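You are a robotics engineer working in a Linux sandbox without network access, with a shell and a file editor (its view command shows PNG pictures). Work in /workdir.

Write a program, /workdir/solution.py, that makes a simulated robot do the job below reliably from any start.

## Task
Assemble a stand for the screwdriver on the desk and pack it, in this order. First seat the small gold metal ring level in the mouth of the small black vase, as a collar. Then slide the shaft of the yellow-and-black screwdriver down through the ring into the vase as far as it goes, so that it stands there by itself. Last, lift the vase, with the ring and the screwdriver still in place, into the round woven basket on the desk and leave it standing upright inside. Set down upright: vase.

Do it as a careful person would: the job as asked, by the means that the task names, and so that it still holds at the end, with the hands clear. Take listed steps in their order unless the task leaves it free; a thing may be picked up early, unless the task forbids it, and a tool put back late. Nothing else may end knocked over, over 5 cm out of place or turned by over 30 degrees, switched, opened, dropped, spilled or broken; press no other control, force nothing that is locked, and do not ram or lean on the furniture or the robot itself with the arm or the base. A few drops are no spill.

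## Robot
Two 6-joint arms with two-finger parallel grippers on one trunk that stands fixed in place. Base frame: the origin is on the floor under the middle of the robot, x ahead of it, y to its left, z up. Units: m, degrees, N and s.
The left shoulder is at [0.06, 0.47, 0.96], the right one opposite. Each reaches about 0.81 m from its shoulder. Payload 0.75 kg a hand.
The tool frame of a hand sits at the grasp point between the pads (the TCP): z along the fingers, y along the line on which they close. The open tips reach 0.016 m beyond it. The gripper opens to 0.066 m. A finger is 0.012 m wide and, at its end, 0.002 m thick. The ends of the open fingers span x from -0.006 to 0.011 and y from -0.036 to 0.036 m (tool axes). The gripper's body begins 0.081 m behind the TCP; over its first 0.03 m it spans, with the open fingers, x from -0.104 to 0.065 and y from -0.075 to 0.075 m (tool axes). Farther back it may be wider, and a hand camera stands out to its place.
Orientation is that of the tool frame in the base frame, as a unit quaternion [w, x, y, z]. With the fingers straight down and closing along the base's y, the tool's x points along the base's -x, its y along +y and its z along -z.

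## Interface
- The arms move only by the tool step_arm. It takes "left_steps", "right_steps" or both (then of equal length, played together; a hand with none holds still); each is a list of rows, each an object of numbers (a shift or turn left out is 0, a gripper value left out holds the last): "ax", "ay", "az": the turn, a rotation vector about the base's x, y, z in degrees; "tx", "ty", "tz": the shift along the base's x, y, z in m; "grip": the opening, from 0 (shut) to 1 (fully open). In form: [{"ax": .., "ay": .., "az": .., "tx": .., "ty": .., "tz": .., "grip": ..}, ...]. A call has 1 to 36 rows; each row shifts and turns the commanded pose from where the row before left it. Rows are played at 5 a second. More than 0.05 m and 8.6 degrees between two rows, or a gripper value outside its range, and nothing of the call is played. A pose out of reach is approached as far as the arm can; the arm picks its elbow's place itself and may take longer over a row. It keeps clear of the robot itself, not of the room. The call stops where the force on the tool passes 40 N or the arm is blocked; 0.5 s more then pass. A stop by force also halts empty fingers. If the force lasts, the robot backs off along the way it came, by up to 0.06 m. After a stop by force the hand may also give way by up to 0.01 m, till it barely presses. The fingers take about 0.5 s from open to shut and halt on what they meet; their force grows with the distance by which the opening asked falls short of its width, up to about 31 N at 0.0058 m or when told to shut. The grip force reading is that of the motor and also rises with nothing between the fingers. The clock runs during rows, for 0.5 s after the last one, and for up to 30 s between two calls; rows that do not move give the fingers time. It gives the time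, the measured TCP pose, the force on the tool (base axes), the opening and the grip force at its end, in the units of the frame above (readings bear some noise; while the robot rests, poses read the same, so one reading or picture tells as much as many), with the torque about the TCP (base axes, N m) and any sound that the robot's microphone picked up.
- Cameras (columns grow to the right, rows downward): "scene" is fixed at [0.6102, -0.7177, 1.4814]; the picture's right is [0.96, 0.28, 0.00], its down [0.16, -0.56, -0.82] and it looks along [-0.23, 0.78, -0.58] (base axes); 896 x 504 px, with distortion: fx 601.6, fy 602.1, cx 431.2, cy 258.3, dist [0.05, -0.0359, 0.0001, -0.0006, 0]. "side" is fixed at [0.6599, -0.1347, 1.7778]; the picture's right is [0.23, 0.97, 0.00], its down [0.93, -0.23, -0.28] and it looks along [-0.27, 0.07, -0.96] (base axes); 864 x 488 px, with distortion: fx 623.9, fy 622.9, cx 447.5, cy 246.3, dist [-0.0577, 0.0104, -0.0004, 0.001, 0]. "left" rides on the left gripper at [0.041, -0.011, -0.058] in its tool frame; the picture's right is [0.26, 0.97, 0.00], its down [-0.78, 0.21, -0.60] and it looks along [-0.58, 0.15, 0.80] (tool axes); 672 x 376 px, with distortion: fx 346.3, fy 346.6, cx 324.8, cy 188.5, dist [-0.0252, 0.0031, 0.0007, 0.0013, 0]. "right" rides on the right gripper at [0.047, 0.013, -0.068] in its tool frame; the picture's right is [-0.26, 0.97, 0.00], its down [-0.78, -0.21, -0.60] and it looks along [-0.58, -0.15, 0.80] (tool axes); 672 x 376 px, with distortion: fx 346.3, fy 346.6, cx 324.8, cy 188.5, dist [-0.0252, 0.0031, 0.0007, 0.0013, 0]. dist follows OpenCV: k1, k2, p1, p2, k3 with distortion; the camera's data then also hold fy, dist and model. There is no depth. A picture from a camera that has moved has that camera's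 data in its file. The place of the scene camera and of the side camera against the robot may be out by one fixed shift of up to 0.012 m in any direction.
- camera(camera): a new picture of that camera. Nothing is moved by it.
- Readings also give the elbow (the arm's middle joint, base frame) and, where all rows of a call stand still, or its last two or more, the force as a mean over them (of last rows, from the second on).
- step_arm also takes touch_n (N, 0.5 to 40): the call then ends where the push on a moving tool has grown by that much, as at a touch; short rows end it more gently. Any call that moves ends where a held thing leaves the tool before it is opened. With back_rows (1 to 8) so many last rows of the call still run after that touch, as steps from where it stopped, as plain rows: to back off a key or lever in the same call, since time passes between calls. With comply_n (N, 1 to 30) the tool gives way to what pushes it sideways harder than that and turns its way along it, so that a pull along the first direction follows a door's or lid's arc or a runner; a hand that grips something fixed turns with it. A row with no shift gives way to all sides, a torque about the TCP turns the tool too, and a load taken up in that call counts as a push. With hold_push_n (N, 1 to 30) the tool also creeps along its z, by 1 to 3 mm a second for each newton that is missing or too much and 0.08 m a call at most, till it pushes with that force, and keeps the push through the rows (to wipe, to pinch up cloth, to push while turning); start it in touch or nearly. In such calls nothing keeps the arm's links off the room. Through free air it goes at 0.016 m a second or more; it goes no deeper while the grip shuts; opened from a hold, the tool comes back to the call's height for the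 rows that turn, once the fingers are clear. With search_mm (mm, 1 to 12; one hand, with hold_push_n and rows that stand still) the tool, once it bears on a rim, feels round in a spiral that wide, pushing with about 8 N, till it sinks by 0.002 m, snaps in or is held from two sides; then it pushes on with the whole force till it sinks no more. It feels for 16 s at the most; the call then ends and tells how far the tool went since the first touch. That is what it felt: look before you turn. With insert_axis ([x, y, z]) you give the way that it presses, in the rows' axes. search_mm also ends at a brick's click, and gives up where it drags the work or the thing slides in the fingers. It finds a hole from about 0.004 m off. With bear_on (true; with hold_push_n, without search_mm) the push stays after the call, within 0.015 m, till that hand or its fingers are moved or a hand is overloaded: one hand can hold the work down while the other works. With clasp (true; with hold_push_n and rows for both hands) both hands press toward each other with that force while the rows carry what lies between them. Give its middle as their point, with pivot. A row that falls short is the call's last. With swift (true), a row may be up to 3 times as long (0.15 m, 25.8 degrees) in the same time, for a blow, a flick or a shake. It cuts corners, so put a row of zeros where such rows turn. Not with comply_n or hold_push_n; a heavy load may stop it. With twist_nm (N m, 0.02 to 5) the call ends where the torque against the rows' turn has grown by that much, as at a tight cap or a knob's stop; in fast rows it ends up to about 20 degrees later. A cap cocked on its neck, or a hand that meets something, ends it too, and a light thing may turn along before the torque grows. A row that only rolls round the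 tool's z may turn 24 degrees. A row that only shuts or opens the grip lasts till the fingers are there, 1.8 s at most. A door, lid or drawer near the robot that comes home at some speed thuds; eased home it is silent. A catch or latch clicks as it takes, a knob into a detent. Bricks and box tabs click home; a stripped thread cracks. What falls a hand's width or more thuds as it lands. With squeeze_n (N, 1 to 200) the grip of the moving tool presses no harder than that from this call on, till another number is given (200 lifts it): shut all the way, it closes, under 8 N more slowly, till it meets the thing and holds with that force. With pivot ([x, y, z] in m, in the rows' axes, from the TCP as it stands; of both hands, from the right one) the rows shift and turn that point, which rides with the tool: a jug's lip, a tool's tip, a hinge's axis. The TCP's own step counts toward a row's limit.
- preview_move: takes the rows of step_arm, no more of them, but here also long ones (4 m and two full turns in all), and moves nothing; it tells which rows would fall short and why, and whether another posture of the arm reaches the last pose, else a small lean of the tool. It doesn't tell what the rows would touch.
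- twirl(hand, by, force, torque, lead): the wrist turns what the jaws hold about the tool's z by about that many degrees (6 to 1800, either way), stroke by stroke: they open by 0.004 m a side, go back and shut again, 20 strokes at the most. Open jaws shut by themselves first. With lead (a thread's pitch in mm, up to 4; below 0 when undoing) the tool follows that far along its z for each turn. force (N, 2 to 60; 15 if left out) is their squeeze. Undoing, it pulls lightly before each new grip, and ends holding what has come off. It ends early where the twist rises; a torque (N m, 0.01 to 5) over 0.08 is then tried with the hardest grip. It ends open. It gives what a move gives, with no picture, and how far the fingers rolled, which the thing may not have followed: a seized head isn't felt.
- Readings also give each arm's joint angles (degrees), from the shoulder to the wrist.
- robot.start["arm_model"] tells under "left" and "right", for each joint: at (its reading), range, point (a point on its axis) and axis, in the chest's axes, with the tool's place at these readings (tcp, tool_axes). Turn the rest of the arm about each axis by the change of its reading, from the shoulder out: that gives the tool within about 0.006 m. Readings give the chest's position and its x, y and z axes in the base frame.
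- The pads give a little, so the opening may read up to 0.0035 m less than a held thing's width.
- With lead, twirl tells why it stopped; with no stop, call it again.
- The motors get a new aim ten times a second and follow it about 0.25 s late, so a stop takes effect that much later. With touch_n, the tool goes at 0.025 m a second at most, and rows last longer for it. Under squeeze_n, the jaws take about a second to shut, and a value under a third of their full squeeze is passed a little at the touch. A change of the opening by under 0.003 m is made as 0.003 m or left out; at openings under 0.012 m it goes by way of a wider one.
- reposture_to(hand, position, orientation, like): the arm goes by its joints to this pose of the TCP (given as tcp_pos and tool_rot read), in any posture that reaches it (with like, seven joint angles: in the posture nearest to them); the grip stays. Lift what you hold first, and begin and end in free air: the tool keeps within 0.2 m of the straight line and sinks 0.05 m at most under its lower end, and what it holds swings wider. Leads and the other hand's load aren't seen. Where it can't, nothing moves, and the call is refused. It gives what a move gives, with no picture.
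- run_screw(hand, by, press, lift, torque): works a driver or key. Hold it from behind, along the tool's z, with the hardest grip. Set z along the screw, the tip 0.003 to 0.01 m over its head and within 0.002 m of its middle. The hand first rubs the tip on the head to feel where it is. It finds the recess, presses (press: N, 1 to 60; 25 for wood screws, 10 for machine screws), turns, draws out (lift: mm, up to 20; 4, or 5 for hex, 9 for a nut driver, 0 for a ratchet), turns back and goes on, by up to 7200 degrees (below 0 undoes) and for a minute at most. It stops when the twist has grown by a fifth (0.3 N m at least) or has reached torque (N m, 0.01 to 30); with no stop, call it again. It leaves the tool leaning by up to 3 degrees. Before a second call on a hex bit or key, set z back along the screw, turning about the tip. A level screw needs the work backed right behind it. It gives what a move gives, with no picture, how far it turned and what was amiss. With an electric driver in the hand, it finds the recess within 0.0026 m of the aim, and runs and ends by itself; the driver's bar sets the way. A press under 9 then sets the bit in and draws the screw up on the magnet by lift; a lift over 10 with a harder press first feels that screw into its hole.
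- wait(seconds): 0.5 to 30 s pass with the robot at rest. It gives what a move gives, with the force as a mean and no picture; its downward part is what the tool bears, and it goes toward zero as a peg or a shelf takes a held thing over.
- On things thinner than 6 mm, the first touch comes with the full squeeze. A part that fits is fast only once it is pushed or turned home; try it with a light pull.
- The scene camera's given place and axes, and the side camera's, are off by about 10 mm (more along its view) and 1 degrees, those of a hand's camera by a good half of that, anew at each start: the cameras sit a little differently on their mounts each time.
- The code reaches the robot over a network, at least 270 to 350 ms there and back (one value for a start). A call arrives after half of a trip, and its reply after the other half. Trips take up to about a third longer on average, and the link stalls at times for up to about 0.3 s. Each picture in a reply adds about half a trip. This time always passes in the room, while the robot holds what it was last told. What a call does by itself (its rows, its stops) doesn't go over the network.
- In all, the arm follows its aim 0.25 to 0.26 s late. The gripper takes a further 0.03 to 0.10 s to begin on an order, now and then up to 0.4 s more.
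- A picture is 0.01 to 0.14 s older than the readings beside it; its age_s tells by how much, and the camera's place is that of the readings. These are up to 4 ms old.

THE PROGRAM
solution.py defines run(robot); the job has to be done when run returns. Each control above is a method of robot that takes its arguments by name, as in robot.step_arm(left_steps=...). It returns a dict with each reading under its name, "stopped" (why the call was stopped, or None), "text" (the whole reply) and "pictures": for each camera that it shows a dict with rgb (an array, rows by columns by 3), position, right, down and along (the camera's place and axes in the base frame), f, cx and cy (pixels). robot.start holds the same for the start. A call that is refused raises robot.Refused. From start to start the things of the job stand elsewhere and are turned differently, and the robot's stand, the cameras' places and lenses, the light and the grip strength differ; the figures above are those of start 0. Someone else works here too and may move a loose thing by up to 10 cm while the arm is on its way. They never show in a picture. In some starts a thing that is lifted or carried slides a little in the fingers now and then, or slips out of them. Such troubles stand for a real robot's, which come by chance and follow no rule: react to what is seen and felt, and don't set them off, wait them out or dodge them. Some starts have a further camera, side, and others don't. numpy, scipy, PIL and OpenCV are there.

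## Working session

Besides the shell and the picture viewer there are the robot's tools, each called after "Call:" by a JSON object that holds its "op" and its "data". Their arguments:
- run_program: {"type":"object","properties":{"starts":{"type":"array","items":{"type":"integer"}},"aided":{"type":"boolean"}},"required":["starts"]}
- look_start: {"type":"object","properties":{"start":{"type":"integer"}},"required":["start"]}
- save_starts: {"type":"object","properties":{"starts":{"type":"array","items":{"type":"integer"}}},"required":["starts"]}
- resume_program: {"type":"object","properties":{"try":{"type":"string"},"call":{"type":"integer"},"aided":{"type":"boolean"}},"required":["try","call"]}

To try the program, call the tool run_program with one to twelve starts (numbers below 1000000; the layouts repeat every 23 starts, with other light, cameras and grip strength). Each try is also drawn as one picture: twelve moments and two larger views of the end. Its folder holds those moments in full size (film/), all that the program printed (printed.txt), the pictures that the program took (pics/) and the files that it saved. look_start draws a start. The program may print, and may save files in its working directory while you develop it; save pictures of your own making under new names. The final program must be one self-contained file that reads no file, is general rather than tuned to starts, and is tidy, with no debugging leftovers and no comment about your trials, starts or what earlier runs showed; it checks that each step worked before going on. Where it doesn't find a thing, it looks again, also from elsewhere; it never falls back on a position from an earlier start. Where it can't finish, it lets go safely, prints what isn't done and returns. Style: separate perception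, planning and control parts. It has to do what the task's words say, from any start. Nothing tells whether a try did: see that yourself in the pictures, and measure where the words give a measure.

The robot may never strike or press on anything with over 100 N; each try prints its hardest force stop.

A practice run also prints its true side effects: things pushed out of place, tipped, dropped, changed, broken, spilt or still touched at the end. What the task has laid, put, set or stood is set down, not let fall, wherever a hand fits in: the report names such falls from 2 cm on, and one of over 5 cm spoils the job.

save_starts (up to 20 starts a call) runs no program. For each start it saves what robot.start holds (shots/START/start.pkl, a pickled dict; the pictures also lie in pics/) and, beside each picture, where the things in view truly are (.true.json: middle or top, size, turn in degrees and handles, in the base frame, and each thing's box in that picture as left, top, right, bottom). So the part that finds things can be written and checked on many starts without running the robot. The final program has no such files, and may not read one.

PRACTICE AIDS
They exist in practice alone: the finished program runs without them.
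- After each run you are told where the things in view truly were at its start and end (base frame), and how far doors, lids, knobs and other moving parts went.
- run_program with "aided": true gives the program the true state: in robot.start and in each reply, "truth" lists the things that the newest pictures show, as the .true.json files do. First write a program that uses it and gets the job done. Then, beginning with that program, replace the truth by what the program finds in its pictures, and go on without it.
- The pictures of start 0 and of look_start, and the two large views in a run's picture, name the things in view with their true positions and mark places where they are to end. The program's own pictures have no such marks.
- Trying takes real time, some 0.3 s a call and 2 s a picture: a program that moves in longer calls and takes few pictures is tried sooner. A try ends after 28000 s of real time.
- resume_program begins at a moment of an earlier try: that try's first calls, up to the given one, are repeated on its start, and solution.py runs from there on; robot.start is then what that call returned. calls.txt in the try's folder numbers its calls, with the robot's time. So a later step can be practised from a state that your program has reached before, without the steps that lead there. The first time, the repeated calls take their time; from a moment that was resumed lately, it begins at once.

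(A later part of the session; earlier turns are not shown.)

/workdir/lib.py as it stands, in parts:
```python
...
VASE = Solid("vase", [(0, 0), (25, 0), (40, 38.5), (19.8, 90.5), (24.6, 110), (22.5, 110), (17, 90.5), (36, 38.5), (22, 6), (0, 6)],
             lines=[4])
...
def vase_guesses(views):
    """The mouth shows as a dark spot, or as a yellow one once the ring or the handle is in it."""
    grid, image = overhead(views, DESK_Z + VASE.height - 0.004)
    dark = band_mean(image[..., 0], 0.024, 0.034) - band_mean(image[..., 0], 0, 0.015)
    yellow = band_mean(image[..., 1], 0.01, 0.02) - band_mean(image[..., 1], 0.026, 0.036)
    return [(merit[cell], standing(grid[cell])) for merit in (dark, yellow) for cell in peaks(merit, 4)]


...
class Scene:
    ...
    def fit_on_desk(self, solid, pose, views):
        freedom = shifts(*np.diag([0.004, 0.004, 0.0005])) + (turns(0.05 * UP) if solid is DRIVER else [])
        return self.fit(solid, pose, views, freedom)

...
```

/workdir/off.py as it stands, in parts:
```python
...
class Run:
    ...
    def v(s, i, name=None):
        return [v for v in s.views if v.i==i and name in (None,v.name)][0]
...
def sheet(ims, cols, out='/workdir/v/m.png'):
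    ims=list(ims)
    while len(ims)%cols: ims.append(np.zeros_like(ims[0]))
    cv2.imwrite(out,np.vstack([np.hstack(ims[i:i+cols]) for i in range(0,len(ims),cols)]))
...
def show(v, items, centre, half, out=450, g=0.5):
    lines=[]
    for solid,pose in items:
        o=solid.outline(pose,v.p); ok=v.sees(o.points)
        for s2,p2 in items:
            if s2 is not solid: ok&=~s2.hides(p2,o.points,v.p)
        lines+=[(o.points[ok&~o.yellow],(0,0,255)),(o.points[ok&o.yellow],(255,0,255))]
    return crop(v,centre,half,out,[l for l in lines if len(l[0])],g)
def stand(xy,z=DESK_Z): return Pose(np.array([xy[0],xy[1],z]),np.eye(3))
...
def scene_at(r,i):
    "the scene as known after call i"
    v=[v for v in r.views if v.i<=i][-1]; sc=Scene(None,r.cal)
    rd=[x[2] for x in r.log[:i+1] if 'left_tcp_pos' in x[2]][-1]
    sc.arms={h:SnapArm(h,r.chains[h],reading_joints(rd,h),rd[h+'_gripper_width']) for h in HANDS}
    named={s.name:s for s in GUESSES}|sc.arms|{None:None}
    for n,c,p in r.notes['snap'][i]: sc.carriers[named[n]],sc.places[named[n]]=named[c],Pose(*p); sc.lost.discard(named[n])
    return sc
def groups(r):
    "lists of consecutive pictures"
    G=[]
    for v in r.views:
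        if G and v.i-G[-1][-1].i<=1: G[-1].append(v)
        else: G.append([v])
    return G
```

```bash
cd /workdir && cat src/40_planning.py src/50_control.py
```

```text
# ======================================================================================
# Planning
# ======================================================================================

LOW_CLUTTER_Z = DESK_Z + 0.055  # only the fingers go lower than this
TRAVEL_Z = DESK_Z + 0.13  # on longer ways nothing goes lower than this
NECK_HEIGHT = 0.091
VASE_LIFT = 0.09 * UP
CARRYING_BEND = np.radians(57)  # an elbow that is straighter than this carries the vase badly
LIFTING_REACH = 0.67  # farther out than this the shoulder may stall if it lifts the vase straight up

# How each thing is gripped: the fingers' opening as they come, the opening that they are then told,
# their squeeze in N, the openings that mean a good grip, and the mass that they then carry in kg.
# On the vase they are not told to shut, so that they cannot catch the handle if the vase slips.
Grip = namedtuple("Grip", "opened closed squeeze least most mass")
GRIPS = {RING: Grip(FULL_OPENING, 0.0, 20, 0.036, 0.045, 0.0),
         DRIVER: Grip(0.045, 0.0, 200, 0.02, 0.037, 0.0),
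         VASE: Grip(FULL_OPENING, 0.034, 200, 0.039, 0.052, 0.4)}

# Joint angles in degrees: from where the hands' cameras look the desk over, and where the arms wait.
SURVEY = {"right": [(55, 21, 72, -7, 57, 101), (42, 34, 51, 26, 73, 88), (37, 19, 80, 39, 48, 96),
                    (46, 40, 31, -9, 114, -38), (39, 8, 90, -14, 64, -81), (57, 40, 42, -39, 79, -107),
                    (66, 29, 67, -51, 101, -45), (66, 21, 82, -57, 88, -20)],
          "left": [(59, 33, 49, 11, 82, 83), (53, 37, 43, 14, 79, 96), (53, 21, 66, -2, 88, 25),
                   (56, 37, 41, -15, 93, -66), (56, 37, 48, -27, 72, -106), (67, 36, 59, -62, 72, -100),
                   (68, 34, 61, -58, 84, -66), (65, 6, 102, -52, 50, -70)]}
PARK = {"right": (55, -28, 106, 0, 86, -10), "left": (62, -28, 106, 0, 90, 8)}
RAISED = np.array([0, -14, 0, 0, 0, 0])  # takes a survey pose above the standing screwdriver

# One way to bring a hand to a pose: by a straight slide from the pose shifted by `back`,
# where the joints stand at `entry`.
Way = namedtuple("Way", "cost arm goal back entry free_axis")


def cheapest(ways):
    return min((way for way in ways if way), key=lambda way: way.cost, default=None)


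def awkwardness(chain, q, free_axis):
    """Grows as the arm is stretched, its wrist is straight, or a joint nears its stop."""
    stretch = max(0.0, (0.9 - q[2]) / 0.5, (0.78 - q[2]) / 0.11)
    straight = 0.0 if free_axis is not None else max(0.0, 0.55 - abs(q[4])) / 0.25
    room = np.minimum(q - chain.limits[:, 0], chain.limits[:, 1] - q)[3:]
    return stretch ** 2 + straight ** 2 + np.sum(np.maximum(0.0, 1 - room / 0.4) ** 2) + 0.03 * np.sum(q[[3, 5]] ** 2)


class Planner:
    """Chooses hands, grips and ways that keep clear of everything that is known."""

    def __init__(self, arms, scene):
        self.arms, self.scene = arms, scene
        self.failures = []  # poses at which a hand has failed to get a grip

    def surroundings(self, arm, *without, other_parked=True):
        """A function that tells for spheres how far each stays from the things at rest and the other arm."""
        bodies = self.scene.bodies(*without, *self.scene.riders(arm))
        other = next(a for a in self.arms.values() if a is not arm)
        places, sizes = other.chain.spheres(np.radians(PARK[other.hand]) if other_parked else other.joints, FULL_OPENING)

        def gaps(centres, radii):
            to_arm = (np.linalg.norm(centres[:, None] - places, axis=2) - sizes).min(1) - 0.02
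            return np.min([to_arm] + [solid.distance(pose, centres) for solid, pose in bodies], axis=0) - radii
        return gaps

    def way(self, arm, goal, back, opening, gaps, penalty=0.0, free_axis=None, wariness=4.0):
        """The better way of the wrist to slide to a goal from further back (in the tool's axes), or None."""
        chain, ways, back = arm.chain, [], goal.R @ back
        penalty += 6 * sum(np.dot(apart(goal, failure), [1, 0.03]) < 0.018 for failure in self.failures)
        for q in chain.postures(goal):
            if free_axis is not None:
                q = chain.solve(goal, [*q[:3], 0.0, q[4] * np.cos(q[3]), 0.0], free_axis)
            path = [q]
            while path[-1] is not None and len(path) < 4:
                path.append(chain.solve(shifted(goal, back * len(path) / 3), path[-1], free_axis))
            if path[-1] is None or np.abs(np.diff(path, axis=0)).max() > 0.7:
                continue
            room, crowding = [], 0.0
            for q in path:
                centres, radii = chain.spheres(q, opening)
                room += [gaps(centres, radii).min(), np.min((centres[:, 2] - radii)[FINGER_COUNT:]) - LOW_CLUTTER_Z + 0.01]
                crowding = max(crowding, self.scene.clutter.nearness(centres, radii))
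            if min(room) > 0.001:
                cost = max(awkwardness(chain, q, free_axis) for q in path) + 3 * max(0.0, 1 - min(room) / 0.02) ** 2
                ways.append(Way(cost + penalty + wariness * crowding, arm, goal, back, path[-1], free_axis))
        return cheapest(ways)

    def route(self, arm, goal):
        """Joint angles from where the arm stands to the goal, in an arch that is just high enough."""
        chain, start, gaps = arm.chain, arm.joints, self.surroundings(arm, other_parked=False)
        load = [(solid, compose(inverse(arm.pose), self.scene.pose(solid))) for solid in self.scene.riders(arm)]

        def room(q):
            centres, radii = chain.spheres(q, arm.opening)
            for solid, place in load:
                more_centres, more_radii = solid.spheres(compose(chain.true_pose(q), place))
                centres, radii = np.vstack([centres, more_centres]), np.r_[radii, more_radii]
            return np.array([gaps(centres, radii).min() - 0.025, np.min(centres[:, 2] - radii) - TRAVEL_Z])

        needed = np.minimum(0.0, np.minimum(room(start), room(goal))) - 0.003
        travel = np.linalg.norm(chain.pose(goal).p - chain.pose(start).p)
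        best = None
        for arch in np.radians([0, 5, 10, 15, 22, 30]):
            shares = eased(int(max((travel + arch) / 0.035, np.abs(goal - start).max() / 0.14)) + 1)
            path = start + np.outer(shares, goal - start) - np.outer(arch * np.sin(np.pi * shares), [0, 1, 0, 0, 0, 0])
            lack = np.max(needed - np.array([room(q) for q in path]))
            if best is None or lack < best[0]:
                best = (lack, path)
            if lack <= 0:
                break
        if best[0] > 0.015:
            raise Setback(f"there is no free way for the {arm.hand} arm")
        return best[1]

    def upright(self, arm, place):
        """The pose of the hand, turned as little as may be, that has its load upright at a place."""
        held = self.scene.places[self.scene.load(arm)]
        axis = arm.pose.R @ held.R[:, 2]
        R = turn(unit(np.cross(axis, UP)) * angle_between(axis, UP)) @ arm.pose.R
        return Pose(place - R @ held.p, R)

    def put_upright(self, arm, hold, place, back, opening, *without):
        """A way to bring a thing to a place, upright and turned as suits the arm. Hold is the tool in its frame."""
        gaps = self.surroundings(arm, *without)
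        poses = [Pose(place, turn(UP * yaw)) for yaw in np.radians(np.arange(0, 360, 10))]
        return cheapest(self.way(arm, compose(pose, hold), back, opening, gaps) for pose in poses)

    def paired(self, solid, groups, put):
        """The cheapest way to take a thing, counting in the way to put it down afterwards.

        Each group lists ways that hold the thing alike.
        """
        best = None
        for take in sorted(filter(None, map(cheapest, groups)), key=lambda way: way.cost):
            if best is None or take.cost < best.cost:
                later = put(take.arm, compose(inverse(self.scene.pose(solid)), take.goal))
                best = cheapest([best, later and take._replace(cost=take.cost + later.cost)])
        return best

    def take_ring(self):
        """By its outer wall, with both fingertips level and just above the desk."""
        groups = []
        for arm, tilt in product(self.arms.values(), np.radians([0, -10, 10, -20, 20])):
            gaps = self.surroundings(arm, RING)
            pinch = np.array([PAD_MIDDLE, 0.0, TIP_LENGTH - 0.003 + 0.003 * abs(np.sin(tilt))])
            goals = [Pose(self.scene.pose(RING).p - R @ pinch, R)
                     for R in (tool_axes(yaw, tilt) for yaw in np.radians(np.arange(0, 360, 15)))]
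            groups.append([self.way(arm, goal, [0, 0, -0.13], FULL_OPENING, gaps, 10 * tilt ** 2) for goal in goals])
        return self.paired(RING, groups, self.put_ring)

    def put_ring(self, arm, hold):
        place = self.scene.pose(VASE).p + UP * (VASE.height + 0.003)
        return self.put_upright(arm, hold, place, [0, 0, -0.06], 0.05, VASE, RING)

    def press_ring(self, yaws):
        """Both fingertips on top of the seated ring, with the hand at one of the headings."""
        top = self.scene.pose(VASE).p + UP * (RING_SEAT + RING_TUBE)
        axes = [(tool_axes(yaw, tilt), 60 * tilt ** 2) for yaw in yaws for tilt in np.radians([0, 8, -8, 16, -16])]
        return cheapest(self.way(arm, Pose(top - R @ [PAD_MIDDLE, 0, TIP_LENGTH], R), [0, 0, -0.05], 0.03,
                                 self.surroundings(arm, VASE, RING), penalty)
                        for arm in self.arms.values() for R, penalty in axes)

    def take_driver(self):
        """Across its handle, with the fingers leant toward the tip, so that the hand's camera sees the shaft."""
        driver, groups = self.scene.pose(DRIVER), []
        yaw = np.arctan2(-driver.R[1, 2], -driver.R[0, 2])
        for arm, along, tilt in product(self.arms.values(), (0.12, 0.14, 0.165), np.radians([5, 18, 28, 38])):
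            gaps, spot, takes = self.surroundings(arm, DRIVER), driver.p + along * driver.R[:, 2], []
            for roll in np.radians([0, -7, 7, -14, 14, -21, 21]):
                R = tool_axes(yaw, tilt, roll)
                below = spot[2] - DESK_Z - 0.001 - 0.005 * np.sin(tilt) - GRIPS[DRIVER].opened / 2 * abs(np.sin(roll))
                goal = Pose(spot - R @ [PAD_MIDDLE, 0, TIP_LENGTH + below / R[2, 2]], R)
                penalty = 25 * (roll ** 2 + abs(along - 0.14)) + 3 * (tilt - 0.3) ** 2
                takes += [self.way(arm, goal, back, GRIPS[DRIVER].opened, gaps, penalty) for back in (0.12 * UP @ R, [0, 0, -0.13])]
            groups.append(takes)
        return self.paired(DRIVER, groups, self.put_driver)

    def put_driver(self, arm, hold):
        place = self.scene.pose(VASE).p + UP * DRIVER_SEAT
        return self.put_upright(arm, hold, place, 0.135 * UP @ hold.R, GRIPS[DRIVER].opened, DRIVER)

    def vase_way(self, arm, foot, pitch, back, gaps, **weights):
        """The hand at the vase's neck, coming straight from its shoulder and pointing down by the pitch."""
        outward = foot - arm.chain.shoulder
        R = tool_axes(np.arctan2(outward[1], outward[0]), np.pi / 2 - pitch)
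        goal = Pose(foot + UP * NECK_HEIGHT - R @ [PAD_MIDDLE, 0, 0], R)
        way = self.way(arm, goal, back(R), FULL_OPENING, gaps, free_axis=UP, **weights)
        lifted = way and arm.chain.solve(shifted(goal, VASE_LIFT), way.entry, UP)
        return None if lifted is None else way._replace(cost=way.cost + max(0.0, (CARRYING_BEND - lifted[2]) / 0.08) ** 2)

    def take_vase(self):
        foot = self.scene.pose(VASE).p
        groups = [[self.vase_way(arm, foot, pitch, lambda R: [0, 0, -0.1], self.surroundings(arm))]
                  for arm, pitch in product(self.arms.values(), np.radians([15, 20, 25, 30, 38, 45, 60]))]
        return self.paired(VASE, groups, self.put_vase)

    def lift_vase(self, arm, height):
        """The poses by which the hand raises the vase to a height. A stretched arm first draws it in on a shallow ramp."""
        pose, vase, gaps = arm.pose, self.scene.pose(VASE), self.surroundings(arm)
        inward, onward = ((place - pose.p) * [1, 1, 0] for place in (arm.chain.shoulder, self.scene.pose(BASKET).p))
        excess, poses = np.linalg.norm(inward) - LIFTING_REACH, []
        if excess > 0.015 and height - pose.p[2] > 0.015:
            courses = [unit(unit(inward) + share * unit(onward)) for share in (3.0, 0.9, 0.0)]
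            ramps = [(course + 0.4 * UP) * excess / (course @ unit(inward)) for course in courses if course @ unit(inward) > 0.6]
            ramps = [ramp for ramp in ramps if gaps(*VASE.spheres(shifted(vase, ramp))).min() > 0.005]
            if ramps:
                ramp = min(ramps, key=lambda ramp: round(self.scene.clutter.nearness(*VASE.spheres(shifted(vase, ramp))), 1))
                pose = shifted(pose, ramp)
                poses.append(pose)
        if height - pose.p[2] > 0.015:
            poses.append(shifted(pose, (height - pose.p[2]) * UP))
        return poses

    def put_vase(self, arm, hold):
        """Into the basket, a little to the hand's side if the hand needs room at the rim."""
        floor = self.scene.pose(BASKET).p + UP * BASKET_FLOOR
        inward = unit((arm.chain.shoulder - floor) * [1, 1, 0])
        gaps = self.surroundings(arm, VASE, *self.scene.riders(VASE))
        return cheapest(self.vase_way(arm, floor + offset * inward, np.arcsin(-hold.R[2, 2]), lambda R: VASE_LIFT @ R, gaps,
                                      penalty=60 * offset, wariness=0.0) for offset in (0.0, 0.004, 0.008, 0.012))

    def put_back(self, arm, origin, first_hold):
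        """To a free spot of the desk, near the pose from which the load was taken.

        A load that has pivoted in the fingers may be set down with the hand as it was, and then pivots back.
        """
        solid, gaps, ways = self.scene.load(arm), self.surroundings(arm), []
        holds = ((inverse(self.scene.places[solid]), 0.0), (first_hold, 20.0))
        for x, y, (hold, reluctance) in product((0.0, 0.03, 0.06), (0.0, -0.03, 0.03, -0.06, 0.06), holds):
            pose = shifted(origin, [x, y, 0.0])
            goal, spheres = compose(pose, hold), solid.spheres(pose)
            if gaps(*spheres).min() > 0.005:
                penalty = reluctance + 20 * np.hypot(x, y) + 10 * self.scene.clutter.nearness(*spheres)
                ways.append(self.way(arm, goal, 0.09 * UP @ goal.R, GRIPS[solid].opened, gaps, penalty,
                                     UP if solid is VASE else None))
        return cheapest(ways)
# ======================================================================================
# Control
# ======================================================================================

# A soft joint rests behind its aim: it sags by SAG x its gravity moment, and friction holds it
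# up to PLAY + PLAY_PER_LOAD x that moment to either side (degrees; moments in N m).
SAG = np.array([0.0, 0.163, 0.09, 0.73, 0.73, 0.0])
PLAY = np.array([0.16, 0.38, 0.27, 0.16, 0.16, 0.17])
PLAY_PER_LOAD = np.array([0.0, 0.095, 0.025, 0.0, 0.0, 0.0])
TAKE_UP = np.radians([0.15, 0.2, 0.2, 0.2, 0.2, 0.2])  # the travel over which half of the play is taken up
NIMBLE = np.array([0.7, 0.25, 0.8, 1.0, 1.0, 0.3])  # how much each joint is used for the last millimetres
# In a stretched arm, friction reads as nearly the force that stops a call, and more so at speed.
# With a burden, the shoulder and the elbow then turn no more than CAREFUL_ROW in a row.
STRETCHED, BENT = np.radians([65, 100])  # angles of the elbow
CAREFUL_ROW = np.radians([0.5, 1.0])
MOST_ROWS, CAREFUL_ROWS = 36, 4  # in one call; with a burden the grip is checked more often
# A hand is held up if it trails its command by more than MOST_LAG, or ends more than MOST_MISS from its goal.
MOST_LAG, MOST_MISS = 0.08, 0.025


class Link:
    """The line to the robot, which keeps the newest readings."""

    def __init__(self, robot):
        self.robot = robot
        self.reading = robot.start

    def call(self, control, **arguments):
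        try:
            reply = getattr(self.robot, control)(**arguments)
        except self.robot.Refused as refusal:
            raise Setback(f"{control} was refused: {refusal}") from refusal
        if "left_tcp_pos" in reply:
            self.reading = reply
        return reply

    def picture(self, camera):
        return View(camera, self.call("camera", camera=camera)["pictures"][camera], self.reading)


class Arm:
    """Moves one hand to true poses, making up for the sag and the friction of its joints."""

    def __init__(self, link, hand, chain):
        self.link, self.hand, self.chain = link, hand, chain
        self.grip = None
        self.synchronise()

    @property
    def joints(self):
        """The joint angles, refined with the pose reading, which is the finer of the two."""
        coarse = reading_joints(self.link.reading, self.hand)
        pose, points, axes = self.chain.links(coarse)
        jacobian = np.cross(axes, pose.p - points).T
        miss = reading_pose(self.link.reading, self.hand).p - pose.p
        return coarse + jacobian.T @ np.linalg.solve(jacobian @ jacobian.T + 0.01 * np.eye(3), miss)

    @property
    def pose(self):
        return self.chain.true_pose(self.joints)

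    @property
    def opening(self):
        return self.link.reading[self.hand + "_gripper_width"]

    @property
    def burden(self):
        return self.grip.mass if self.grip else 0.0

    @property
    def has_lost_load(self):
        return self.grip is not None and self.opening < (self.grip.closed + self.grip.least) / 2

    def synchronise(self):
        """Makes the robot's commanded pose a known one, close to where the arm stands."""
        q = self.joints
        self.push = np.zeros(6)  # each joint's place within its play, from -1 to 1
        self.command = self.chain.pose(q - self.lag(q, self.push))
        x, y, z, w = Rotation.from_matrix(self.command.R).as_quat()
        self.link.call("reposture_to", hand=self.hand, position=self.command.p.tolist(),
                       orientation=[float(w), float(x), float(y), float(z)],
                       like=np.degrees(np.insert(q, 2, 0.0)).tolist())

    def sag_and_play(self, q):
        pose, points, axes = self.chain.links(q)
        masses = ((points[2], 0.9, 2), (points[4], 0.75, 3), (0.6 * points[4] + 0.4 * pose.p, 0.75, 5),
                  (pose.p, self.burden, 5))
        moment = np.zeros(6)
        for place, mass, carriers in masses:
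            moment[:carriers] += np.sum(np.cross(place - points, -9.81 * mass * UP) * axes, axis=1)[:carriers]
        return np.radians(SAG * moment), np.radians(PLAY + PLAY_PER_LOAD * np.abs(moment))

    def lag(self, q, push):
        sag, play = self.sag_and_play(q)
        return sag - push * play

    def commands(self, path, haste):
        """The poses to command for going through a list of joint angles. What the lag model misses now is carried along."""
        q = self.joints
        aim = q - self.lag(q, self.push)
        expected = self.chain.pose(aim)
        shift, twist = self.command.p - expected.p, turn_vector(self.command.R @ expected.R.T)
        commands, last, length = [], self.command, 0.0
        for goal in path:
            self.push = np.clip(self.push + (goal - q) / TAKE_UP, -1, 1)
            length += np.linalg.norm(self.chain.pose(goal).p - self.chain.pose(q).p)
            q, last_aim, aim = goal, aim, goal - self.lag(goal, self.push)
            share, pose = np.exp(-length / 0.25), self.chain.pose(aim)
            command = Pose(pose.p + share * shift, turn(share * twist) @ pose.R)
            distance, angle = apart(last, command)
            largest = haste * CAREFUL_ROW * np.interp(q[2], [STRETCHED, BENT], [1, 10])
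            parts = 1 + int(max(distance / 0.049, np.degrees(angle) / 8.5, *np.abs(aim - last_aim)[1:3] / largest))
            commands += [between(last, command, (part + 1) / parts) for part in range(parts)]
            last = command
        return commands + [last]

    def row_to(self, command):
        step = np.r_[command.p - self.command.p, np.degrees(turn_vector(command.R @ self.command.R.T))]
        self.command = command
        return dict(zip(("tx", "ty", "tz", "ax", "ay", "az"), step.round(9).tolist()))

    def play(self, commands, opening):
        """Plays commands in as many calls as it takes, and tells whether all went smoothly."""
        size = CAREFUL_ROWS if self.burden else MOST_ROWS
        for first in range(0, len(commands), size):
            rows = [self.row_to(command) for command in commands[first:first + size]]
            if opening is not None and first == 0:
                rows[0]["grip"] = opening / FULL_OPENING
            reply = self.link.call("step_arm", **{self.hand + "_steps": rows})
            lag = np.linalg.norm(self.command.p - reading_pose(reply, self.hand).p)
            if reply["stopped"] or lag > MOST_LAG or self.has_lost_load:
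                return False
        return True

    def follow(self, path, opening=None):
        """Goes through a list of joint angles. After a halt that friction may explain it goes on with more care."""
        goal = self.chain.true_pose(path[-1])
        for haste in (1 if self.burden else 10, 0.7, 0.4):
            if self.play(self.commands(path, haste), opening) and np.linalg.norm(goal.p - self.pose.p) < MOST_MISS:
                return
            self.synchronise()
            if self.has_lost_load:
                raise Setback(f"the load has slipped out of the {self.hand} hand")
            if self.joints[2] > (STRETCHED + BENT) / 2 or len(path) < 2:
                break
            path = path[np.argmin(np.linalg.norm(np.array(path) - self.joints, axis=1)):]
        raise Setback(f"the {self.hand} arm was held up")

    def swing(self, goal, pace=0.03):
        """Goes to joint angles along a straight line in joint space."""
        start = self.joints
        travel = np.linalg.norm(self.chain.pose(goal).p - self.chain.pose(start).p)
        count = int(max(travel / pace, np.abs(goal - start).max() / (4 * pace))) + 1
        self.follow([start + (goal - start) * s for s in eased(count)])

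    def slide(self, goal, pace=0.02, free_axis=None, opening=None):
        """Goes to a true pose along a straight line."""
        q, start = self.joints, self.pose
        distance, angle = apart(start, goal)
        path = []
        for share in eased(int(max(distance / pace, angle / (4 * pace))) + 1):
            q = self.chain.solve(between(start, goal, share), q, free_axis)
            if q is None:
                raise Setback(f"the {self.hand} hand cannot reach its goal")
            path.append(q)
        self.follow(path, opening)

    def nudge(self, shift):
        """Shifts the TCP by a few millimetres, mainly with the joints that have the least friction."""
        q = self.joints
        pose, points, axes = self.chain.links(q + self.chain.zero_error)
        jacobian = np.cross(axes, pose.p - points).T * NIMBLE
        self.follow([q + NIMBLE * (jacobian.T @ np.linalg.solve(jacobian @ jacobian.T + 1e-4 * np.eye(3), shift))])

    def settle(self, goal, tolerance=0.0012, free_axis=None):
        """Slides to a pose, then corrects until the readings agree with its place."""
        self.slide(goal, free_axis=free_axis)
        for _ in range(6):
            miss = goal.p - self.pose.p
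            if np.linalg.norm(miss) < tolerance:
                break
            self.nudge(miss)
            if np.linalg.norm(goal.p - self.pose.p) > max(0.008, 0.8 * np.linalg.norm(miss)):
                raise Setback(f"something is in the way of the {self.hand} hand")

    def move_fingers(self, opening, squeeze):
        rows = [{"grip": opening / FULL_OPENING}, {"tz": 0.0}]
        self.link.call("step_arm", **{self.hand + "_steps": rows}, squeeze_n=squeeze)

    def close(self, grip):
        """Closes the fingers on a thing, and tells whether they hold it well."""
        self.grip = grip
        self.move_fingers(grip.closed, grip.squeeze)
        return grip.least < self.opening < grip.most

    def open(self, opening):
        self.grip = None
        self.move_fingers(opening, 200)
```

```bash
cd /workdir && cat src/20_calibration.py src/35_clutter.py; cat off.py; cat build.py; ls dev; ls
```

```text
# ======================================================================================
# Calibration: the joints' zero errors and the cameras' mounts, from the grain of the desk
# ======================================================================================

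Features = namedtuple("Features", "xy rays descriptors angles")


def finger_silhouette(views):
    """The pixels that stay dark and colourless in all pictures of one hand camera: its open fingers."""
    brightest = np.percentile([cv2.blur(v.rgb, (3, 3)) for v in views], 90, axis=0)
    dark = (brightest[..., 0] < 0.5 * np.percentile(brightest[..., 0], 65)).astype(np.uint8)
    dark = cv2.morphologyEx(dark, cv2.MORPH_OPEN, np.ones((3, 3), np.uint8))
    count, labels, stats, _ = cv2.connectedComponentsWithStats(dark)
    large = [i for i in range(1, count) if stats[i, cv2.CC_STAT_AREA] > 0.02 * dark.size]
    return np.isin(labels, large).astype(np.uint8)


def desk_features(view, usable):
    """SIFT features of the picture as it would look from straight above the desk."""
    cell = 0.001
    grid = desk_grid(cell)
    grey = np.log(view.rgb.astype(np.float32).mean(2) + 12)
    grey = np.clip(128 + 250 * (grey - cv2.GaussianBlur(grey, (0, 0), 12)), 0, 255).astype(np.uint8)
    uv = view.project(grid).astype(np.float32)
    flat = cv2.remap(grey, uv, None, cv2.INTER_CUBIC, borderValue=128)
    mask = cv2.erode(cv2.remap(usable, uv, None, cv2.INTER_NEAREST), np.ones((7, 7), np.uint8))
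    points, descriptors = cv2.SIFT_create(2500, contrastThreshold=0.015, edgeThreshold=8).detectAndCompute(flat, mask)
    if len(points) < 12:
        return None
    places = grid[0, 0] + cell * np.array([[k.pt[1], k.pt[0], 0.0] for k in points])
    return Features(places[:, :2].astype(np.float32), view.local_rays(view.project(places)),
                    np.sqrt(descriptors / descriptors.sum(1, keepdims=True)),
                    np.array([k.angle for k in points], np.float32))


def match_features(a, b):
    """Index pairs of the features that show the same spots of the desk."""
    cost = 2 - 2 * a.descriptors @ b.descriptors.T
    apart = np.hypot(a.xy[:, None, 0] - b.xy[None, :, 0], a.xy[:, None, 1] - b.xy[None, :, 1])
    cost[(apart > 0.1) | (np.abs((a.angles[:, None] - b.angles[None] + 180) % 360 - 180) > 25)] = 4
    rows, best = np.arange(len(cost)), cost.argmin(1)
    first, second = np.partition(cost, 1, axis=1)[:, :2].T
    good = (first < 0.6 * second) & (first < 0.25) & (cost.argmin(0)[best] == rows)
    rows, best = rows[good], best[good]
    if len(rows) >= 10:
        _, inliers = cv2.findHomography(1000 * a.xy[rows], 1000 * b.xy[best], cv2.RANSAC, 1.5)
        if inliers is not None and inliers.sum() >= 10:
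            kept = np.flatnonzero(inliers.ravel())
            kept = kept[::len(kept) // 80 + 1]
            return rows[kept], best[kept]
    return rows[:0], best[:0]


class Calibration:
    """Finds how the arms and cameras truly stand, and puts each new picture in its true place."""

    def __init__(self, chains, cameras):
        self.chains = chains
        self.slots, spread = {}, []
        for name in cameras:
            start = len(spread)
            if name in HANDS:  # turn and shift of the mount, then the joints' zero errors
                spread += [0.008] * 3 + [0.005] * 3 + [0.015, 0.008, 0.008, 0.04, 0.03, 0.05]
            else:
                spread += [0.015] * 3 + [0.01] * 3
            self.slots[name] = slice(start, len(spread))
        self.spread = np.array(spread)
        self.values = np.zeros(len(spread))

    def mounted(self, view, values):
        """The camera's pose with the error of its mount, but not that of the arm, taken out."""
        own = values[self.slots[view.name]]
        frame = view.tool.R if view.tool else np.eye(3)
        return Pose(view.given.p + frame @ own[3:6], turn(frame @ own[:3]) @ view.given.R)

    def camera_pose(self, view, values):
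        pose = self.mounted(view, values)
        if view.name not in HANDS:
            return pose
        R, t = self.chains[view.name].correction(view.joints[view.name], values[self.slots[view.name]][6:])
        return Pose(R @ pose.p + t, R @ pose.R)

    def place(self, view):
        """Gives the view its true pose, and marks where the robot stands in front of the scene."""
        view.p, view.R = self.camera_pose(view, self.values)
        view.depth[:] = 9.0
        for hand, chain in self.chains.items():
            if hand == view.name:
                tool = chain.true_pose(view.joints[hand])
                for corners in finger_corners(hand, view.openings[hand]):
                    corners[[0, 3]] += [[1.0], [0.35]] * (corners[[0, 3]] - corners[[1, 2]])
                    uv = view.project(tool.p + corners @ tool.R.T)
                    wedge = np.vstack([uv, uv[[0, 3]] + 400 * unit(uv[[0, 3]] - uv[[1, 2]])]).astype(np.int32)
                    cv2.fillConvexPoly(view.depth, cv2.convexHull(wedge), 0.0)
                    cv2.polylines(view.depth, [cv2.convexHull(wedge)], True, 0.0, 7)
                continue
            centres, radii = chain.spheres(view.joints[hand], view.openings[hand])
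            depths = (centres - view.p) @ view.R[:, 2]
            for i in np.argsort(-depths):
                if depths[i] > radii[i]:
                    size = int(1.1 * radii[i] / depths[i] * view.K[0, 0]) + 2
                    cv2.circle(view.depth, tuple(view.project(centres[i]).astype(int).tolist()), size, depths[i], -1)
        return view

    def finger_misfit(self, view, distance_map, values):
        """How far, in pixels, the edges of the finger model lie from those of the silhouette."""
        corners = finger_corners(view.name, view.openings[view.name])
        shares = np.linspace(0.15, 0.85, 5)[:, None]
        points = (corners[:, :-1, None] + shares * np.diff(corners, axis=1)[:, :, None]).reshape(-1, 3)
        camera = self.mounted(view, values)
        uv = view.pixels((view.tool.p + points @ view.tool.R.T - camera.p) @ camera.R)
        return ndimage.map_coordinates(distance_map, [uv[:, 1], uv[:, 0]], order=1, mode="nearest")

    def fit(self, views):
        """Adjusts all errors so that the views agree on the desk. Returns the good matches per camera."""
        masks, outlines = {}, []
        for hand in HANDS:
            own = [v for v in views if v.name == hand]
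            fingers = finger_silhouette(own)
            masks[hand] = cv2.erode(1 - fingers, np.ones((9, 9), np.uint8))
            signed = ndimage.distance_transform_edt(1 - fingers) - ndimage.distance_transform_edt(fingers)
            outlines.append((own[0], ndimage.gaussian_filter(signed, 1.0)))
        features = [desk_features(self.place(v), masks.get(v.name, 1) * (v.depth > 5).astype(np.uint8)) for v in views]
        owners, rays = [], []
        for i, j in combinations(range(len(views)), 2):
            if features[i] and features[j]:
                a, b = match_features(features[i], features[j])
                owners += [(i, j)] * len(a)
                rays += list(zip(features[i].rays[a], features[j].rays[b]))
        if not owners:
            return dict.fromkeys(self.slots, 0)
        owners, rays = np.array(owners), np.array(rays)

        def desk_misfit(values):
            poses = [self.camera_pose(v, values) for v in views]
            origins = np.array([pose.p for pose in poses])[owners]
            directions = np.einsum("nkij,nkj->nki", np.array([pose.R for pose in poses])[owners], rays)
            depths = (DESK_Z - origins[..., 2]) / directions[..., 2]
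            spots = origins + directions * depths[..., None]
            return 400 * (spots[:, 0] - spots[:, 1])[:, :2] / np.linalg.norm(depths, axis=1, keepdims=True)

        def residuals(scaled, weights, finger_weight):
            values = scaled * self.spread
            fingers = [finger_weight * self.finger_misfit(v, signed, values) for v, signed in outlines]
            return np.concatenate([(desk_misfit(values) * weights[:, None]).ravel(), scaled, *fingers])

        weights = np.full(len(owners), 0.1)
        for scale, finger_weight in ((8, 0.3), (4, 0.3), (2, 0.5), (1.5, 1), (1, 1), (1, 1)):
            self.values = self.spread * least_squares(
                residuals, self.values / self.spread, args=(weights, finger_weight), loss="soft_l1", max_nfev=4).x
            misfit = np.linalg.norm(desk_misfit(self.values), axis=1)
            weights = 0.5 / (1 + (misfit / scale) ** 2)
        for hand in HANDS:
            self.chains[hand].zero_error = self.values[self.slots[hand]][6:].copy()
        names = np.array([self.place(v).name for v in views])[owners]
        return {name: int(np.sum((names == name).any(1) & (misfit < 1.5))) for name in self.slots}
def bare_desk(views):
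    """For each view, the cells of the desk where it shows the same wood grain as the other views do."""
    def smooth(image, width):
        return cv2.GaussianBlur(image, (0, 0), width / CELL)

    grid, grains, tints, masks = desk_grid(CELL), [], [], []
    for view in views:
        red, green, blue, _ = cv2.split(smooth(sample(view.colours, view.project(grid)), 0.001))
        grain = green - smooth(green, 0.004)
        grains.append(grain / np.sqrt(smooth(grain ** 2, 0.006) + 0.004 ** 2) * view.sees(grid))
        tints.append(smooth(red - blue, 0.002))
    total = np.sum(grains, axis=0)
    for grain, tint in zip(grains, tints):
        rest = total - grain
        agrees = smooth(grain * rest, 0.006) > 0.55 * np.sqrt(smooth(grain ** 2, 0.006) * smooth(rest ** 2, 0.006) + 0.3)
        usual = np.median(tint[agrees]) if agrees.any() else 0.0
        masks.append(agrees & (grain != 0) & (np.abs(tint - usual) < 0.1 + 0.4 * abs(usual)))
    return masks


class Clutter:
    """Where other things may stand: wherever no camera has looked through to the bare desk."""

    LOW, HIGH = DESK_Z + 0.03, DESK_Z + 0.1  # such things reach at least the one height, and may reach the other

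    def __init__(self, views, bodies):
        grid = desk_grid(CELL)
        self.corner = grid[0, 0, :2]
        layers = np.array([grid + height * UP for height in (0.0, 0.04)])
        sightings = np.zeros(layers.shape[:3])
        for view, bare in zip(views, bare_desk(views)):
            behind = view.p + (layers - view.p) * (DESK_Z - view.p[2]) / (layers[..., 2:] - view.p[2])
            sightings += sample(bare.astype(np.float32), (behind[..., :2] - self.corner)[..., ::-1] / CELL)
        free = sightings.min(0) > 1.5
        near_edge = np.argmax(np.any(ndimage.uniform_filter(free.astype(float), (11, 101)) > 0.8, axis=1))
        free[:near_edge + 1] = True
        for solid, pose in bodies:
            centres, radii = solid.spheres(pose)
            free |= np.any(np.linalg.norm(grid[:, :, None, :2] - centres[:, :2], axis=-1) < radii + 0.012, axis=-1)
        taken = ndimage.binary_opening(~free, np.ones((9, 9)))
        self.gaps = CELL * (ndimage.distance_transform_edt(~taken) - ndimage.distance_transform_edt(taken))

    def nearness(self, centres, radii):
        """From 0, where spheres keep well clear, by 1, where they may well touch, to 4, where they surely do."""
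        beside = ndimage.map_coordinates(self.gaps, (centres[:, :2] - self.corner).T / CELL, order=1, mode="nearest")
        low, high = (np.min(np.maximum(beside, centres[:, 2] - top) - radii) for top in (self.LOW, self.HIGH))
        return float(np.interp(high, [-0.02, 0.02], [1, 0]) + np.interp(low, [-0.02, 0.005], [3, 0]))
import pickle, sys, numpy as np, cv2
from lib import *
np.set_printoptions(precision=4, suppress=True, linewidth=200)
class Run:
        s.log, s.notes = pickle.load(open(f'/workdir/runs/{path}/log.pkl','rb'))
        s.start = s.log[0][2]
        s.chains = {h: Chain(s.start, h) for h in HANDS}
        s.views = []; s.T = {}; reading = s.start; T={}
        for i,(n,k,r) in enumerate(s.log):
            if 'left_tcp_pos' in r: reading = r
            for t in r.get('truth') or []: T[t['name']] = t
            for c,p in (r.get('pictures') or {}).items():
                v = View(c,p,reading); v.i = i; v.T = dict(T); s.views.append(v)
        s.T = T
        s.cal = Calibration(s.chains, s.start.get('cameras') or list(s.start['pictures']))
        import os
        if os.path.exists(f'/workdir/runs/{path}/cal.npy'): s.notes['cal']=np.load(f'/workdir/runs/{path}/cal.npy')
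        if 'cal' in s.notes and len(s.notes['cal'])==len(s.cal.values): s.apply(s.notes['cal'])
    def apply(s, values):
        s.cal.values = values
        for h in HANDS: s.chains[h].zero_error = values[s.cal.slots[h]][6:].copy()
        for v in s.views: s.cal.place(v)
    def v(s, i, name=None):
        return [v for v in s.views if v.i==i and name in (None,v.name)][0]
def bright(rgb, g=0.55): return (255*(rgb/255.)**g).astype(np.uint8)
def crop(v, centre, half, out=400, lines=(), g=0.55):
    c = v.project(centre); r = half/v.pixel_size(centre); k = out/(2*r)
    M = np.array([[k,0,out/2-k*c[0]],[0,k,out/2-k*c[1]]])
    im = cv2.warpAffine(bright(v.rgb,g)[...,::-1].copy(), M, (out,out), flags=cv2.INTER_CUBIC)
    for pts,col in lines:
        for u in v.project(pts).reshape(-1,2):
            u = M@np.r_[u,1]
            if np.all(np.abs(u)<5000): cv2.circle(im,(int(u[0]*16),int(u[1]*16)),16,col,-1,cv2.LINE_AA,4)
    cv2.putText(im,f'{getattr(v,"i","")} {v.name}',(3,14),0,0.5,(0,255,255),1)
    return im
def sheet(ims, cols, out='/workdir/v/m.png'):
    ims=list(ims)
    while len(ims)%cols: ims.append(np.zeros_like(ims[0]))
    cv2.imwrite(out,np.vstack([np.hstack(ims[i:i+cols]) for i in range(0,len(ims),cols)]))
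def circle(c, r, n=40, axis=UP):
    a=np.linspace(0,2*np.pi,n,endpoint=False); F=frame_about(axis)
    return np.asarray(c)+r*(np.cos(a)[:,None]*F[:,0]+np.sin(a)[:,None]*F[:,1])
def show(v, items, centre, half, out=450, g=0.5):
    lines=[]
    for solid,pose in items:
        o=solid.outline(pose,v.p); ok=v.sees(o.points)
        for s2,p2 in items:
            if s2 is not solid: ok&=~s2.hides(p2,o.points,v.p)
        lines+=[(o.points[ok&~o.yellow],(0,0,255)),(o.points[ok&o.yellow],(255,0,255))]
    return crop(v,centre,half,out,[l for l in lines if len(l[0])],g)
def stand(xy,z=DESK_Z): return Pose(np.array([xy[0],xy[1],z]),np.eye(3))
class SnapArm:
    def __init__(s,h,c,q,op=.066): s.hand,s.chain,s.joints,s.opening=h,c,q,op
    pose=property(lambda s:s.chain.true_pose(s.joints))
def scene_at(r,i):
    "the scene as known after call i"
    v=[v for v in r.views if v.i<=i][-1]; sc=Scene(None,r.cal)
    rd=[x[2] for x in r.log[:i+1] if 'left_tcp_pos' in x[2]][-1]
    sc.arms={h:SnapArm(h,r.chains[h],reading_joints(rd,h),rd[h+'_gripper_width']) for h in HANDS}
    named={s.name:s for s in GUESSES}|sc.arms|{None:None}
    for n,c,p in r.notes['snap'][i]: sc.carriers[named[n]],sc.places[named[n]]=named[c],Pose(*p); sc.lost.discard(named[n])
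    return sc
def groups(r):
    "lists of consecutive pictures"
    G=[]
    for v in r.views:
        if G and v.i-G[-1][-1].i<=1: G[-1].append(v)
        else: G.append([v])
    return G
import glob,sys
s='\n\n'.join(open(f).read() for f in sorted(glob.glob('/workdir/src/*.py')))
open('/workdir/lib.py','w').write(s)
if len(sys.argv)>1: s+='\n\n'+''.join(open(f'/workdir/dev/{n}.py').read()+'\n' for n in sys.argv[1:])+'\n\n'+open('/workdir/dev/recorder.py').read()
open('/workdir/solution.py','w').write(s)
all.py
common.py
fine.py
fing.py
geo.py
lift.py
log.py
loop.py
press.py
recorder.py
ring.py
slip.py
state.py
stuck.py
surv.py
__pycache__
a1.py
a2.py
a3.py
a4.py
a5.py
ba.py
build.py
camvar.py
crops.py
dev
devlib.py
ed.py
ev.py
fing.py
fing2.py
fit1.py
kin.py
layouts.npy
lib.py
mkstate.py
mont.py
off.py
pics
prof.py
runs
sfm.py
shots
solution.py
src
start0
survey.py
t1.py
t10.py
t11.py
t12.py
t13.py
t14.py
t15.py
t16.py
t17.py
t18.py
t19.py
t2.py
t20.py
t21.py
t22.py
t23.py
t3.py
t4.py
t5.py
t6.py
t7.py
t8.py
t9.py
tab.py
tl.py
v
```

```bash
cd /workdir && python3 build.py >/dev/null; ls runs | tail -20; cat runs/036_start60/printed.txt | head -60; cat dev/loop.py dev/common.py dev/log.py dev/recorder.py; cat > t24.py <<'E'
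from off import *
r=Run('036_start60')
print([[ (v.i,v.name) for v in g] for g in groups(r)])
E
python3 t24.py
```

```text
030_start45
030_start48
030_start49
030_start50
030_start51
030_start55
030_start56
031_start44
032_start42
032_start44
032_start57
032_start58
032_start59
032_start60
032_start61
032_start62
033_start60
034_start60
035_start60
036_start60
0 31 the load has slipped out of the right hand [0.3827 0.1193 0.9598] vase [0.376, 0.141, 0.856] tilt 1
1 carried 76 vase [ 0.4653 -0.1478  0.9483] 2 vase [0.464, -0.144, 0.948] tilt 1
2 100 the screwdriver is not seen in the vase [ 0.2045 -0.2596  1.1218] vase [0.372, 0.136, 0.855] tilt 0
3 139 the screwdriver cannot be found [ 0.2074 -0.2588  1.1205] vase [0.372, 0.136, 0.855] tilt 0
stops [(28, ' the held thing left the tool;')] syncs 3
def main(rec):
    job = resume(rec); job.ring_is_level = True; arm = job.arms["right"]
    rec.wait(seconds=WAIT)
    for k in range(5):
        try:
            job.recover()
            if job.scene.lost: job.find()
            if not job.scene.at_home(DRIVER): print("driver not home"); break
            if not job.holder(): job.take(VASE)
            job.bring(job.holder(), job.planner.put_vase); job.watch()
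            print(k, "carried", len(rec.log), est(job, VASE), tr(rec, "vase"))
            job.put_back(job.holder())
        except Setback as e:
            job.scene.look("scene"); print(k, len(rec.log), e, arm.pose.p, tr(rec, "vase"))
            if "found" in str(e): break
    print("stops", [(i, x["stopped"][30:60]) for i, (n, k, x) in enumerate(rec.log) if x.get("stopped")], "syncs", sum(n == "reposture_to" for n, k, x in rec.log))
WAIT = 1.0
def resume(rec):
    rec.start["pictures"] = dict.fromkeys(rec.start["cameras"])
    job = Job(rec); rec.start["pictures"] = {}
    cal, scene = job.calibration, job.scene; cal.values = STATE["cal"]
    for h in HANDS: cal.chains[h].zero_error = cal.values[cal.slots[h]][6:].copy()
    named = {s.name: s for s in GUESSES} | job.arms | {None: None}
    for n, c, p in STATE["snap"] or []:
        scene.carriers[named[n]], scene.places[named[n]] = named[c], Pose(*p); scene.lost.discard(named[n]); scene.portraits[named[n]] = {}
        if c: scene.handled.add(named[n])
    scene.clutter = Clutter.__new__(Clutter); scene.clutter.corner = desk_grid(CELL)[0, 0, :2]; scene.clutter.gaps = np.ones((2, 2))
    return job
def tr(rec, name):
    t = [v for k, v in rec.T.items() if k.endswith(name)][0]; return f"{name} {t['centre']} tilt {t['tilt']}"
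def est(job, s):
    p = job.scene.pose(s); return f"{s.name[:5]} {centre_of(s, p).round(4)} {np.degrees(lean(p)):.0f}"
_run = run
def main(rec):
    import builtins
    step = Job.step; trail = []
    def tr(name):
        t = [v for k, v in rec.T.items() if k.endswith(name)]
        return f"{name} {t[0]['centre']} {t[0]['tilt']}" if t else ""
    for n in "get_bearings find take seat_ring level_ring stand_driver pack_vase put_back check_result".split():
        def wrap(f, n=n):
            def g(self, *a):
                rec.notes.setdefault("steps", []).append((len(rec.log) - 1, n, getattr(a[0], "name", getattr(a[0], "hand", "")) if a else ""))
                return f(self, *a)
            return g
        setattr(Job, n, wrap(getattr(Job, n)))
    def pr(s): builtins.print(len(rec.log) - 1, s); rec.notes.setdefault("said", []).append((len(rec.log) - 1, s))
    globals()["print"] = pr
    try: _run(rec)
    finally: globals()["print"] = builtins.print
    print(" ".join(f"{i}:{n[:4]}{'-' + a[0] if a else ''}" for i, n, a in rec.notes["steps"]))
import pickle as _pickle, traceback as _tb
np.set_printoptions(precision=4, suppress=True, linewidth=200)
_scenes = []; _init = Scene.__init__
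def _hook(self, *a): _init(self, *a); _scenes.append(self)
Scene.__init__ = _hook
class Recorder:
    def __init__(s, robot):
        s.robot, s.start, s.Refused = robot, robot.start, robot.Refused
        if "STATE" in globals(): s.start = {**STATE["start"], **{k: v for k, v in robot.start.items() if k != "pictures"}}
        s.log = [("start", {}, s.start)]; s.T = {}; s.see(robot.start); s.notes = {"snap": {}}
    def see(s, r):
        for t in r.get("truth") or []: s.T[t["name"]] = t
    def __getattr__(s, name):
        def f(**k):
            s.snap()
            r = getattr(s.robot, name)(**k); s.log.append((name, k, r)); s.see(r); return r
        return f
    def snap(s):
        if _scenes:
            c = _scenes[-1]; s.notes["cal"] = c.calibration.values
            s.notes["snap"][len(s.log) - 1] = [(k.name, getattr(v, "name", getattr(v, "hand", None)), tuple(c.places[k])) for k, v in c.carriers.items()]
    def save(s): s.snap(); _pickle.dump((s.log, s.notes), open("log.pkl", "wb"))
def run(robot):
    rec = Recorder(robot)
    try: main(rec)
    except Exception: _tb.print_exc(file=__import__("sys").stdout)
    finally: rec.save()
[[(6, 'scene'), (7, 'right'), (8, 'left'), (9, 'side')], [(11, 'scene'), (12, 'right'), (13, 'left'), (14, 'side')], [(16, 'scene'), (17, 'right'), (18, 'left'), (19, 'side')], [(30, 'scene')], [(34, 'scene'), (35, 'right'), (36, 'left'), (37, 'side')], [(39, 'scene'), (40, 'right'), (41, 'left'), (42, 'side')], [(44, 'scene'), (45, 'right'), (46, 'left'), (47, 'side')], [(49, 'scene'), (50, 'right'), (51, 'left'), (52, 'side')], [(60, 'scene'), (61, 'right'), (62, 'left'), (63, 'side')], [(72, 'scene'), (73, 'right'), (74, 'left'), (75, 'side')], [(95, 'scene'), (96, 'right'), (97, 'left'), (98, 'side'), (99, 'scene'), (100, 'scene'),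 (101, 'right'), (102, 'left'), (103, 'side')], [(105, 'left')], [(107, 'left')], [(109, 'left')], [(111, 'left')], [(113, 'left')], [(115, 'left')], [(117, 'left')], [(119, 'left')], [(122, 'right')], [(124, 'right')], [(126, 'right')], [(128, 'right')], [(130, 'right')], [(132, 'right')], [(134, 'right')], [(136, 'right')], [(138, 'scene')]]
```

```bash
cd /workdir && cat > t24.py <<'E'
from off import *
r=Run('036_start60')
for a,b in ((34,37),(95,98),(100,103)):
    vs=[v for v in r.views if a<=v.i<=b]
    sc=scene_at(r,a); 
    print(a,b,{s.name:(getattr(c,'name',getattr(c,'hand',None)),sc.pose(s).p) for s,c in sc.carriers.items()})
    sc.lost={VASE}
    for merit,pose in vase_guesses(vs):
        m=sc.fit_on_desk(VASE,pose,vs); print(round(merit,3),pose.p[:2],m.pose.p[:2],round(m.score,3),round(m.seen,2))
    m=sc.fit_on_desk(VASE,stand([.372,.136]),vs); print('truth',m.pose.p,m.score,m.seen)
vs=[v for v in r.views if 95<=v.i<=98]
sheet([show(v,[(VASE,stand([.372,.136]))],np.array([.372,.136,.88]),.15,400) for v in vs]+[show(v,[(VASE,stand([.305,-.306]))],np.array([.305,-.306,.86]),.15,400) for v in vs],4)
E
python3 t24.py
```

```text
34 37 {'basket': (None, array([ 0.4683, -0.1465,  0.8006])), 'vase': (None, array([0.3826, 0.1186, 0.8   ])), 'ring': ('vase', array([0.3798, 0.1161, 0.9095])), 'screwdriver': ('vase', array([0.3764, 0.1171, 0.8119]))}
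0.587 [ 0.256 -0.182] [ 0.2565 -0.1836] 0.127 2.9
0.584 [ 0.254 -0.224] [ 0.2499 -0.229 ] 0.109 2.32
0.522 [ 0.256 -0.132] [ 0.2573 -0.1317] 0.11 3.35
0.444 [0.366 0.104] [0.3667 0.1124] 0.107 4.0
0.307 [0.378 0.14 ] [0.3783 0.1402] 0.182 4.0
0.161 [ 0.496 -0.322] [ 0.5004 -0.3231] 0.115 1.65
0.134 [ 0.474 -0.322] [ 0.4668 -0.3224] 0.119 1.86
0.115 [ 0.498 -0.274] [ 0.5013 -0.2784] 0.102 2.31
truth [0.3782 0.14   0.7996] 0.18128884869090658 4.0
95 98 {'basket': (None, array([ 0.4681, -0.1463,  0.8006])), 'vase': (None, array([0.3801, 0.1414, 0.8   ])), 'ring': ('vase', array([0.378 , 0.1399, 0.9096])), 'screwdriver': ('vase', array([0.3695, 0.1478, 0.8126]))}
0.589 [ 0.256 -0.182] [ 0.2558 -0.1833] 0.121 2.91
0.569 [ 0.254 -0.226] [ 0.2504 -0.2291] 0.108 2.36
0.512 [ 0.256 -0.136] [ 0.2538 -0.1361] 0.115 3.31
0.447 [ 0.304 -0.302] [ 0.3045 -0.3061] 0.132 1.53
0.319 [0.376 0.136] [0.3755 0.135 ] 0.182 4.0
0.168 [ 0.494 -0.32 ] [ 0.4945 -0.3066] 0.15 1.83
0.111 [ 0.496 -0.274] [ 0.5001 -0.2781] 0.101 2.32
0.1 [ 0.384 -0.348] [ 0.384  -0.3475] 0.15 1.45
truth [0.3754 0.135  0.7997] 0.18276328224600968 4.0
100 103 {'basket': (None, array([ 0.4681, -0.1463,  0.8006])), 'vase': (None, array([ 0.3045, -0.3061,  0.8001])), 'ring': ('vase', array([ 0.3031, -0.3069,  0.9097])), 'screwdriver': (None, array([ 0.294 , -0.2996,  0.8   ]))}
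0.588 [ 0.256 -0.184] [ 0.256  -0.1856] 0.132 2.91
0.553 [ 0.254 -0.228] [ 0.251  -0.2292] 0.128 2.01
0.515 [ 0.256 -0.136] [ 0.2559 -0.1339] 0.102 3.35
0.439 [0.446 0.218] [0.4378 0.2143] 0.084 3.83
0.313 [0.376 0.136] [0.3755 0.1348] 0.18 4.0
0.162 [ 0.494 -0.32 ] [ 0.4942 -0.3069] 0.145 1.7
0.12 [ 0.498 -0.274] [ 0.5011 -0.2784] 0.102 2.23
0.11 [ 0.486 -0.294] [ 0.49   -0.2986] 0.141 1.97
truth [0.3753 0.1348 0.7996] 0.1828475651560089 4.0
```

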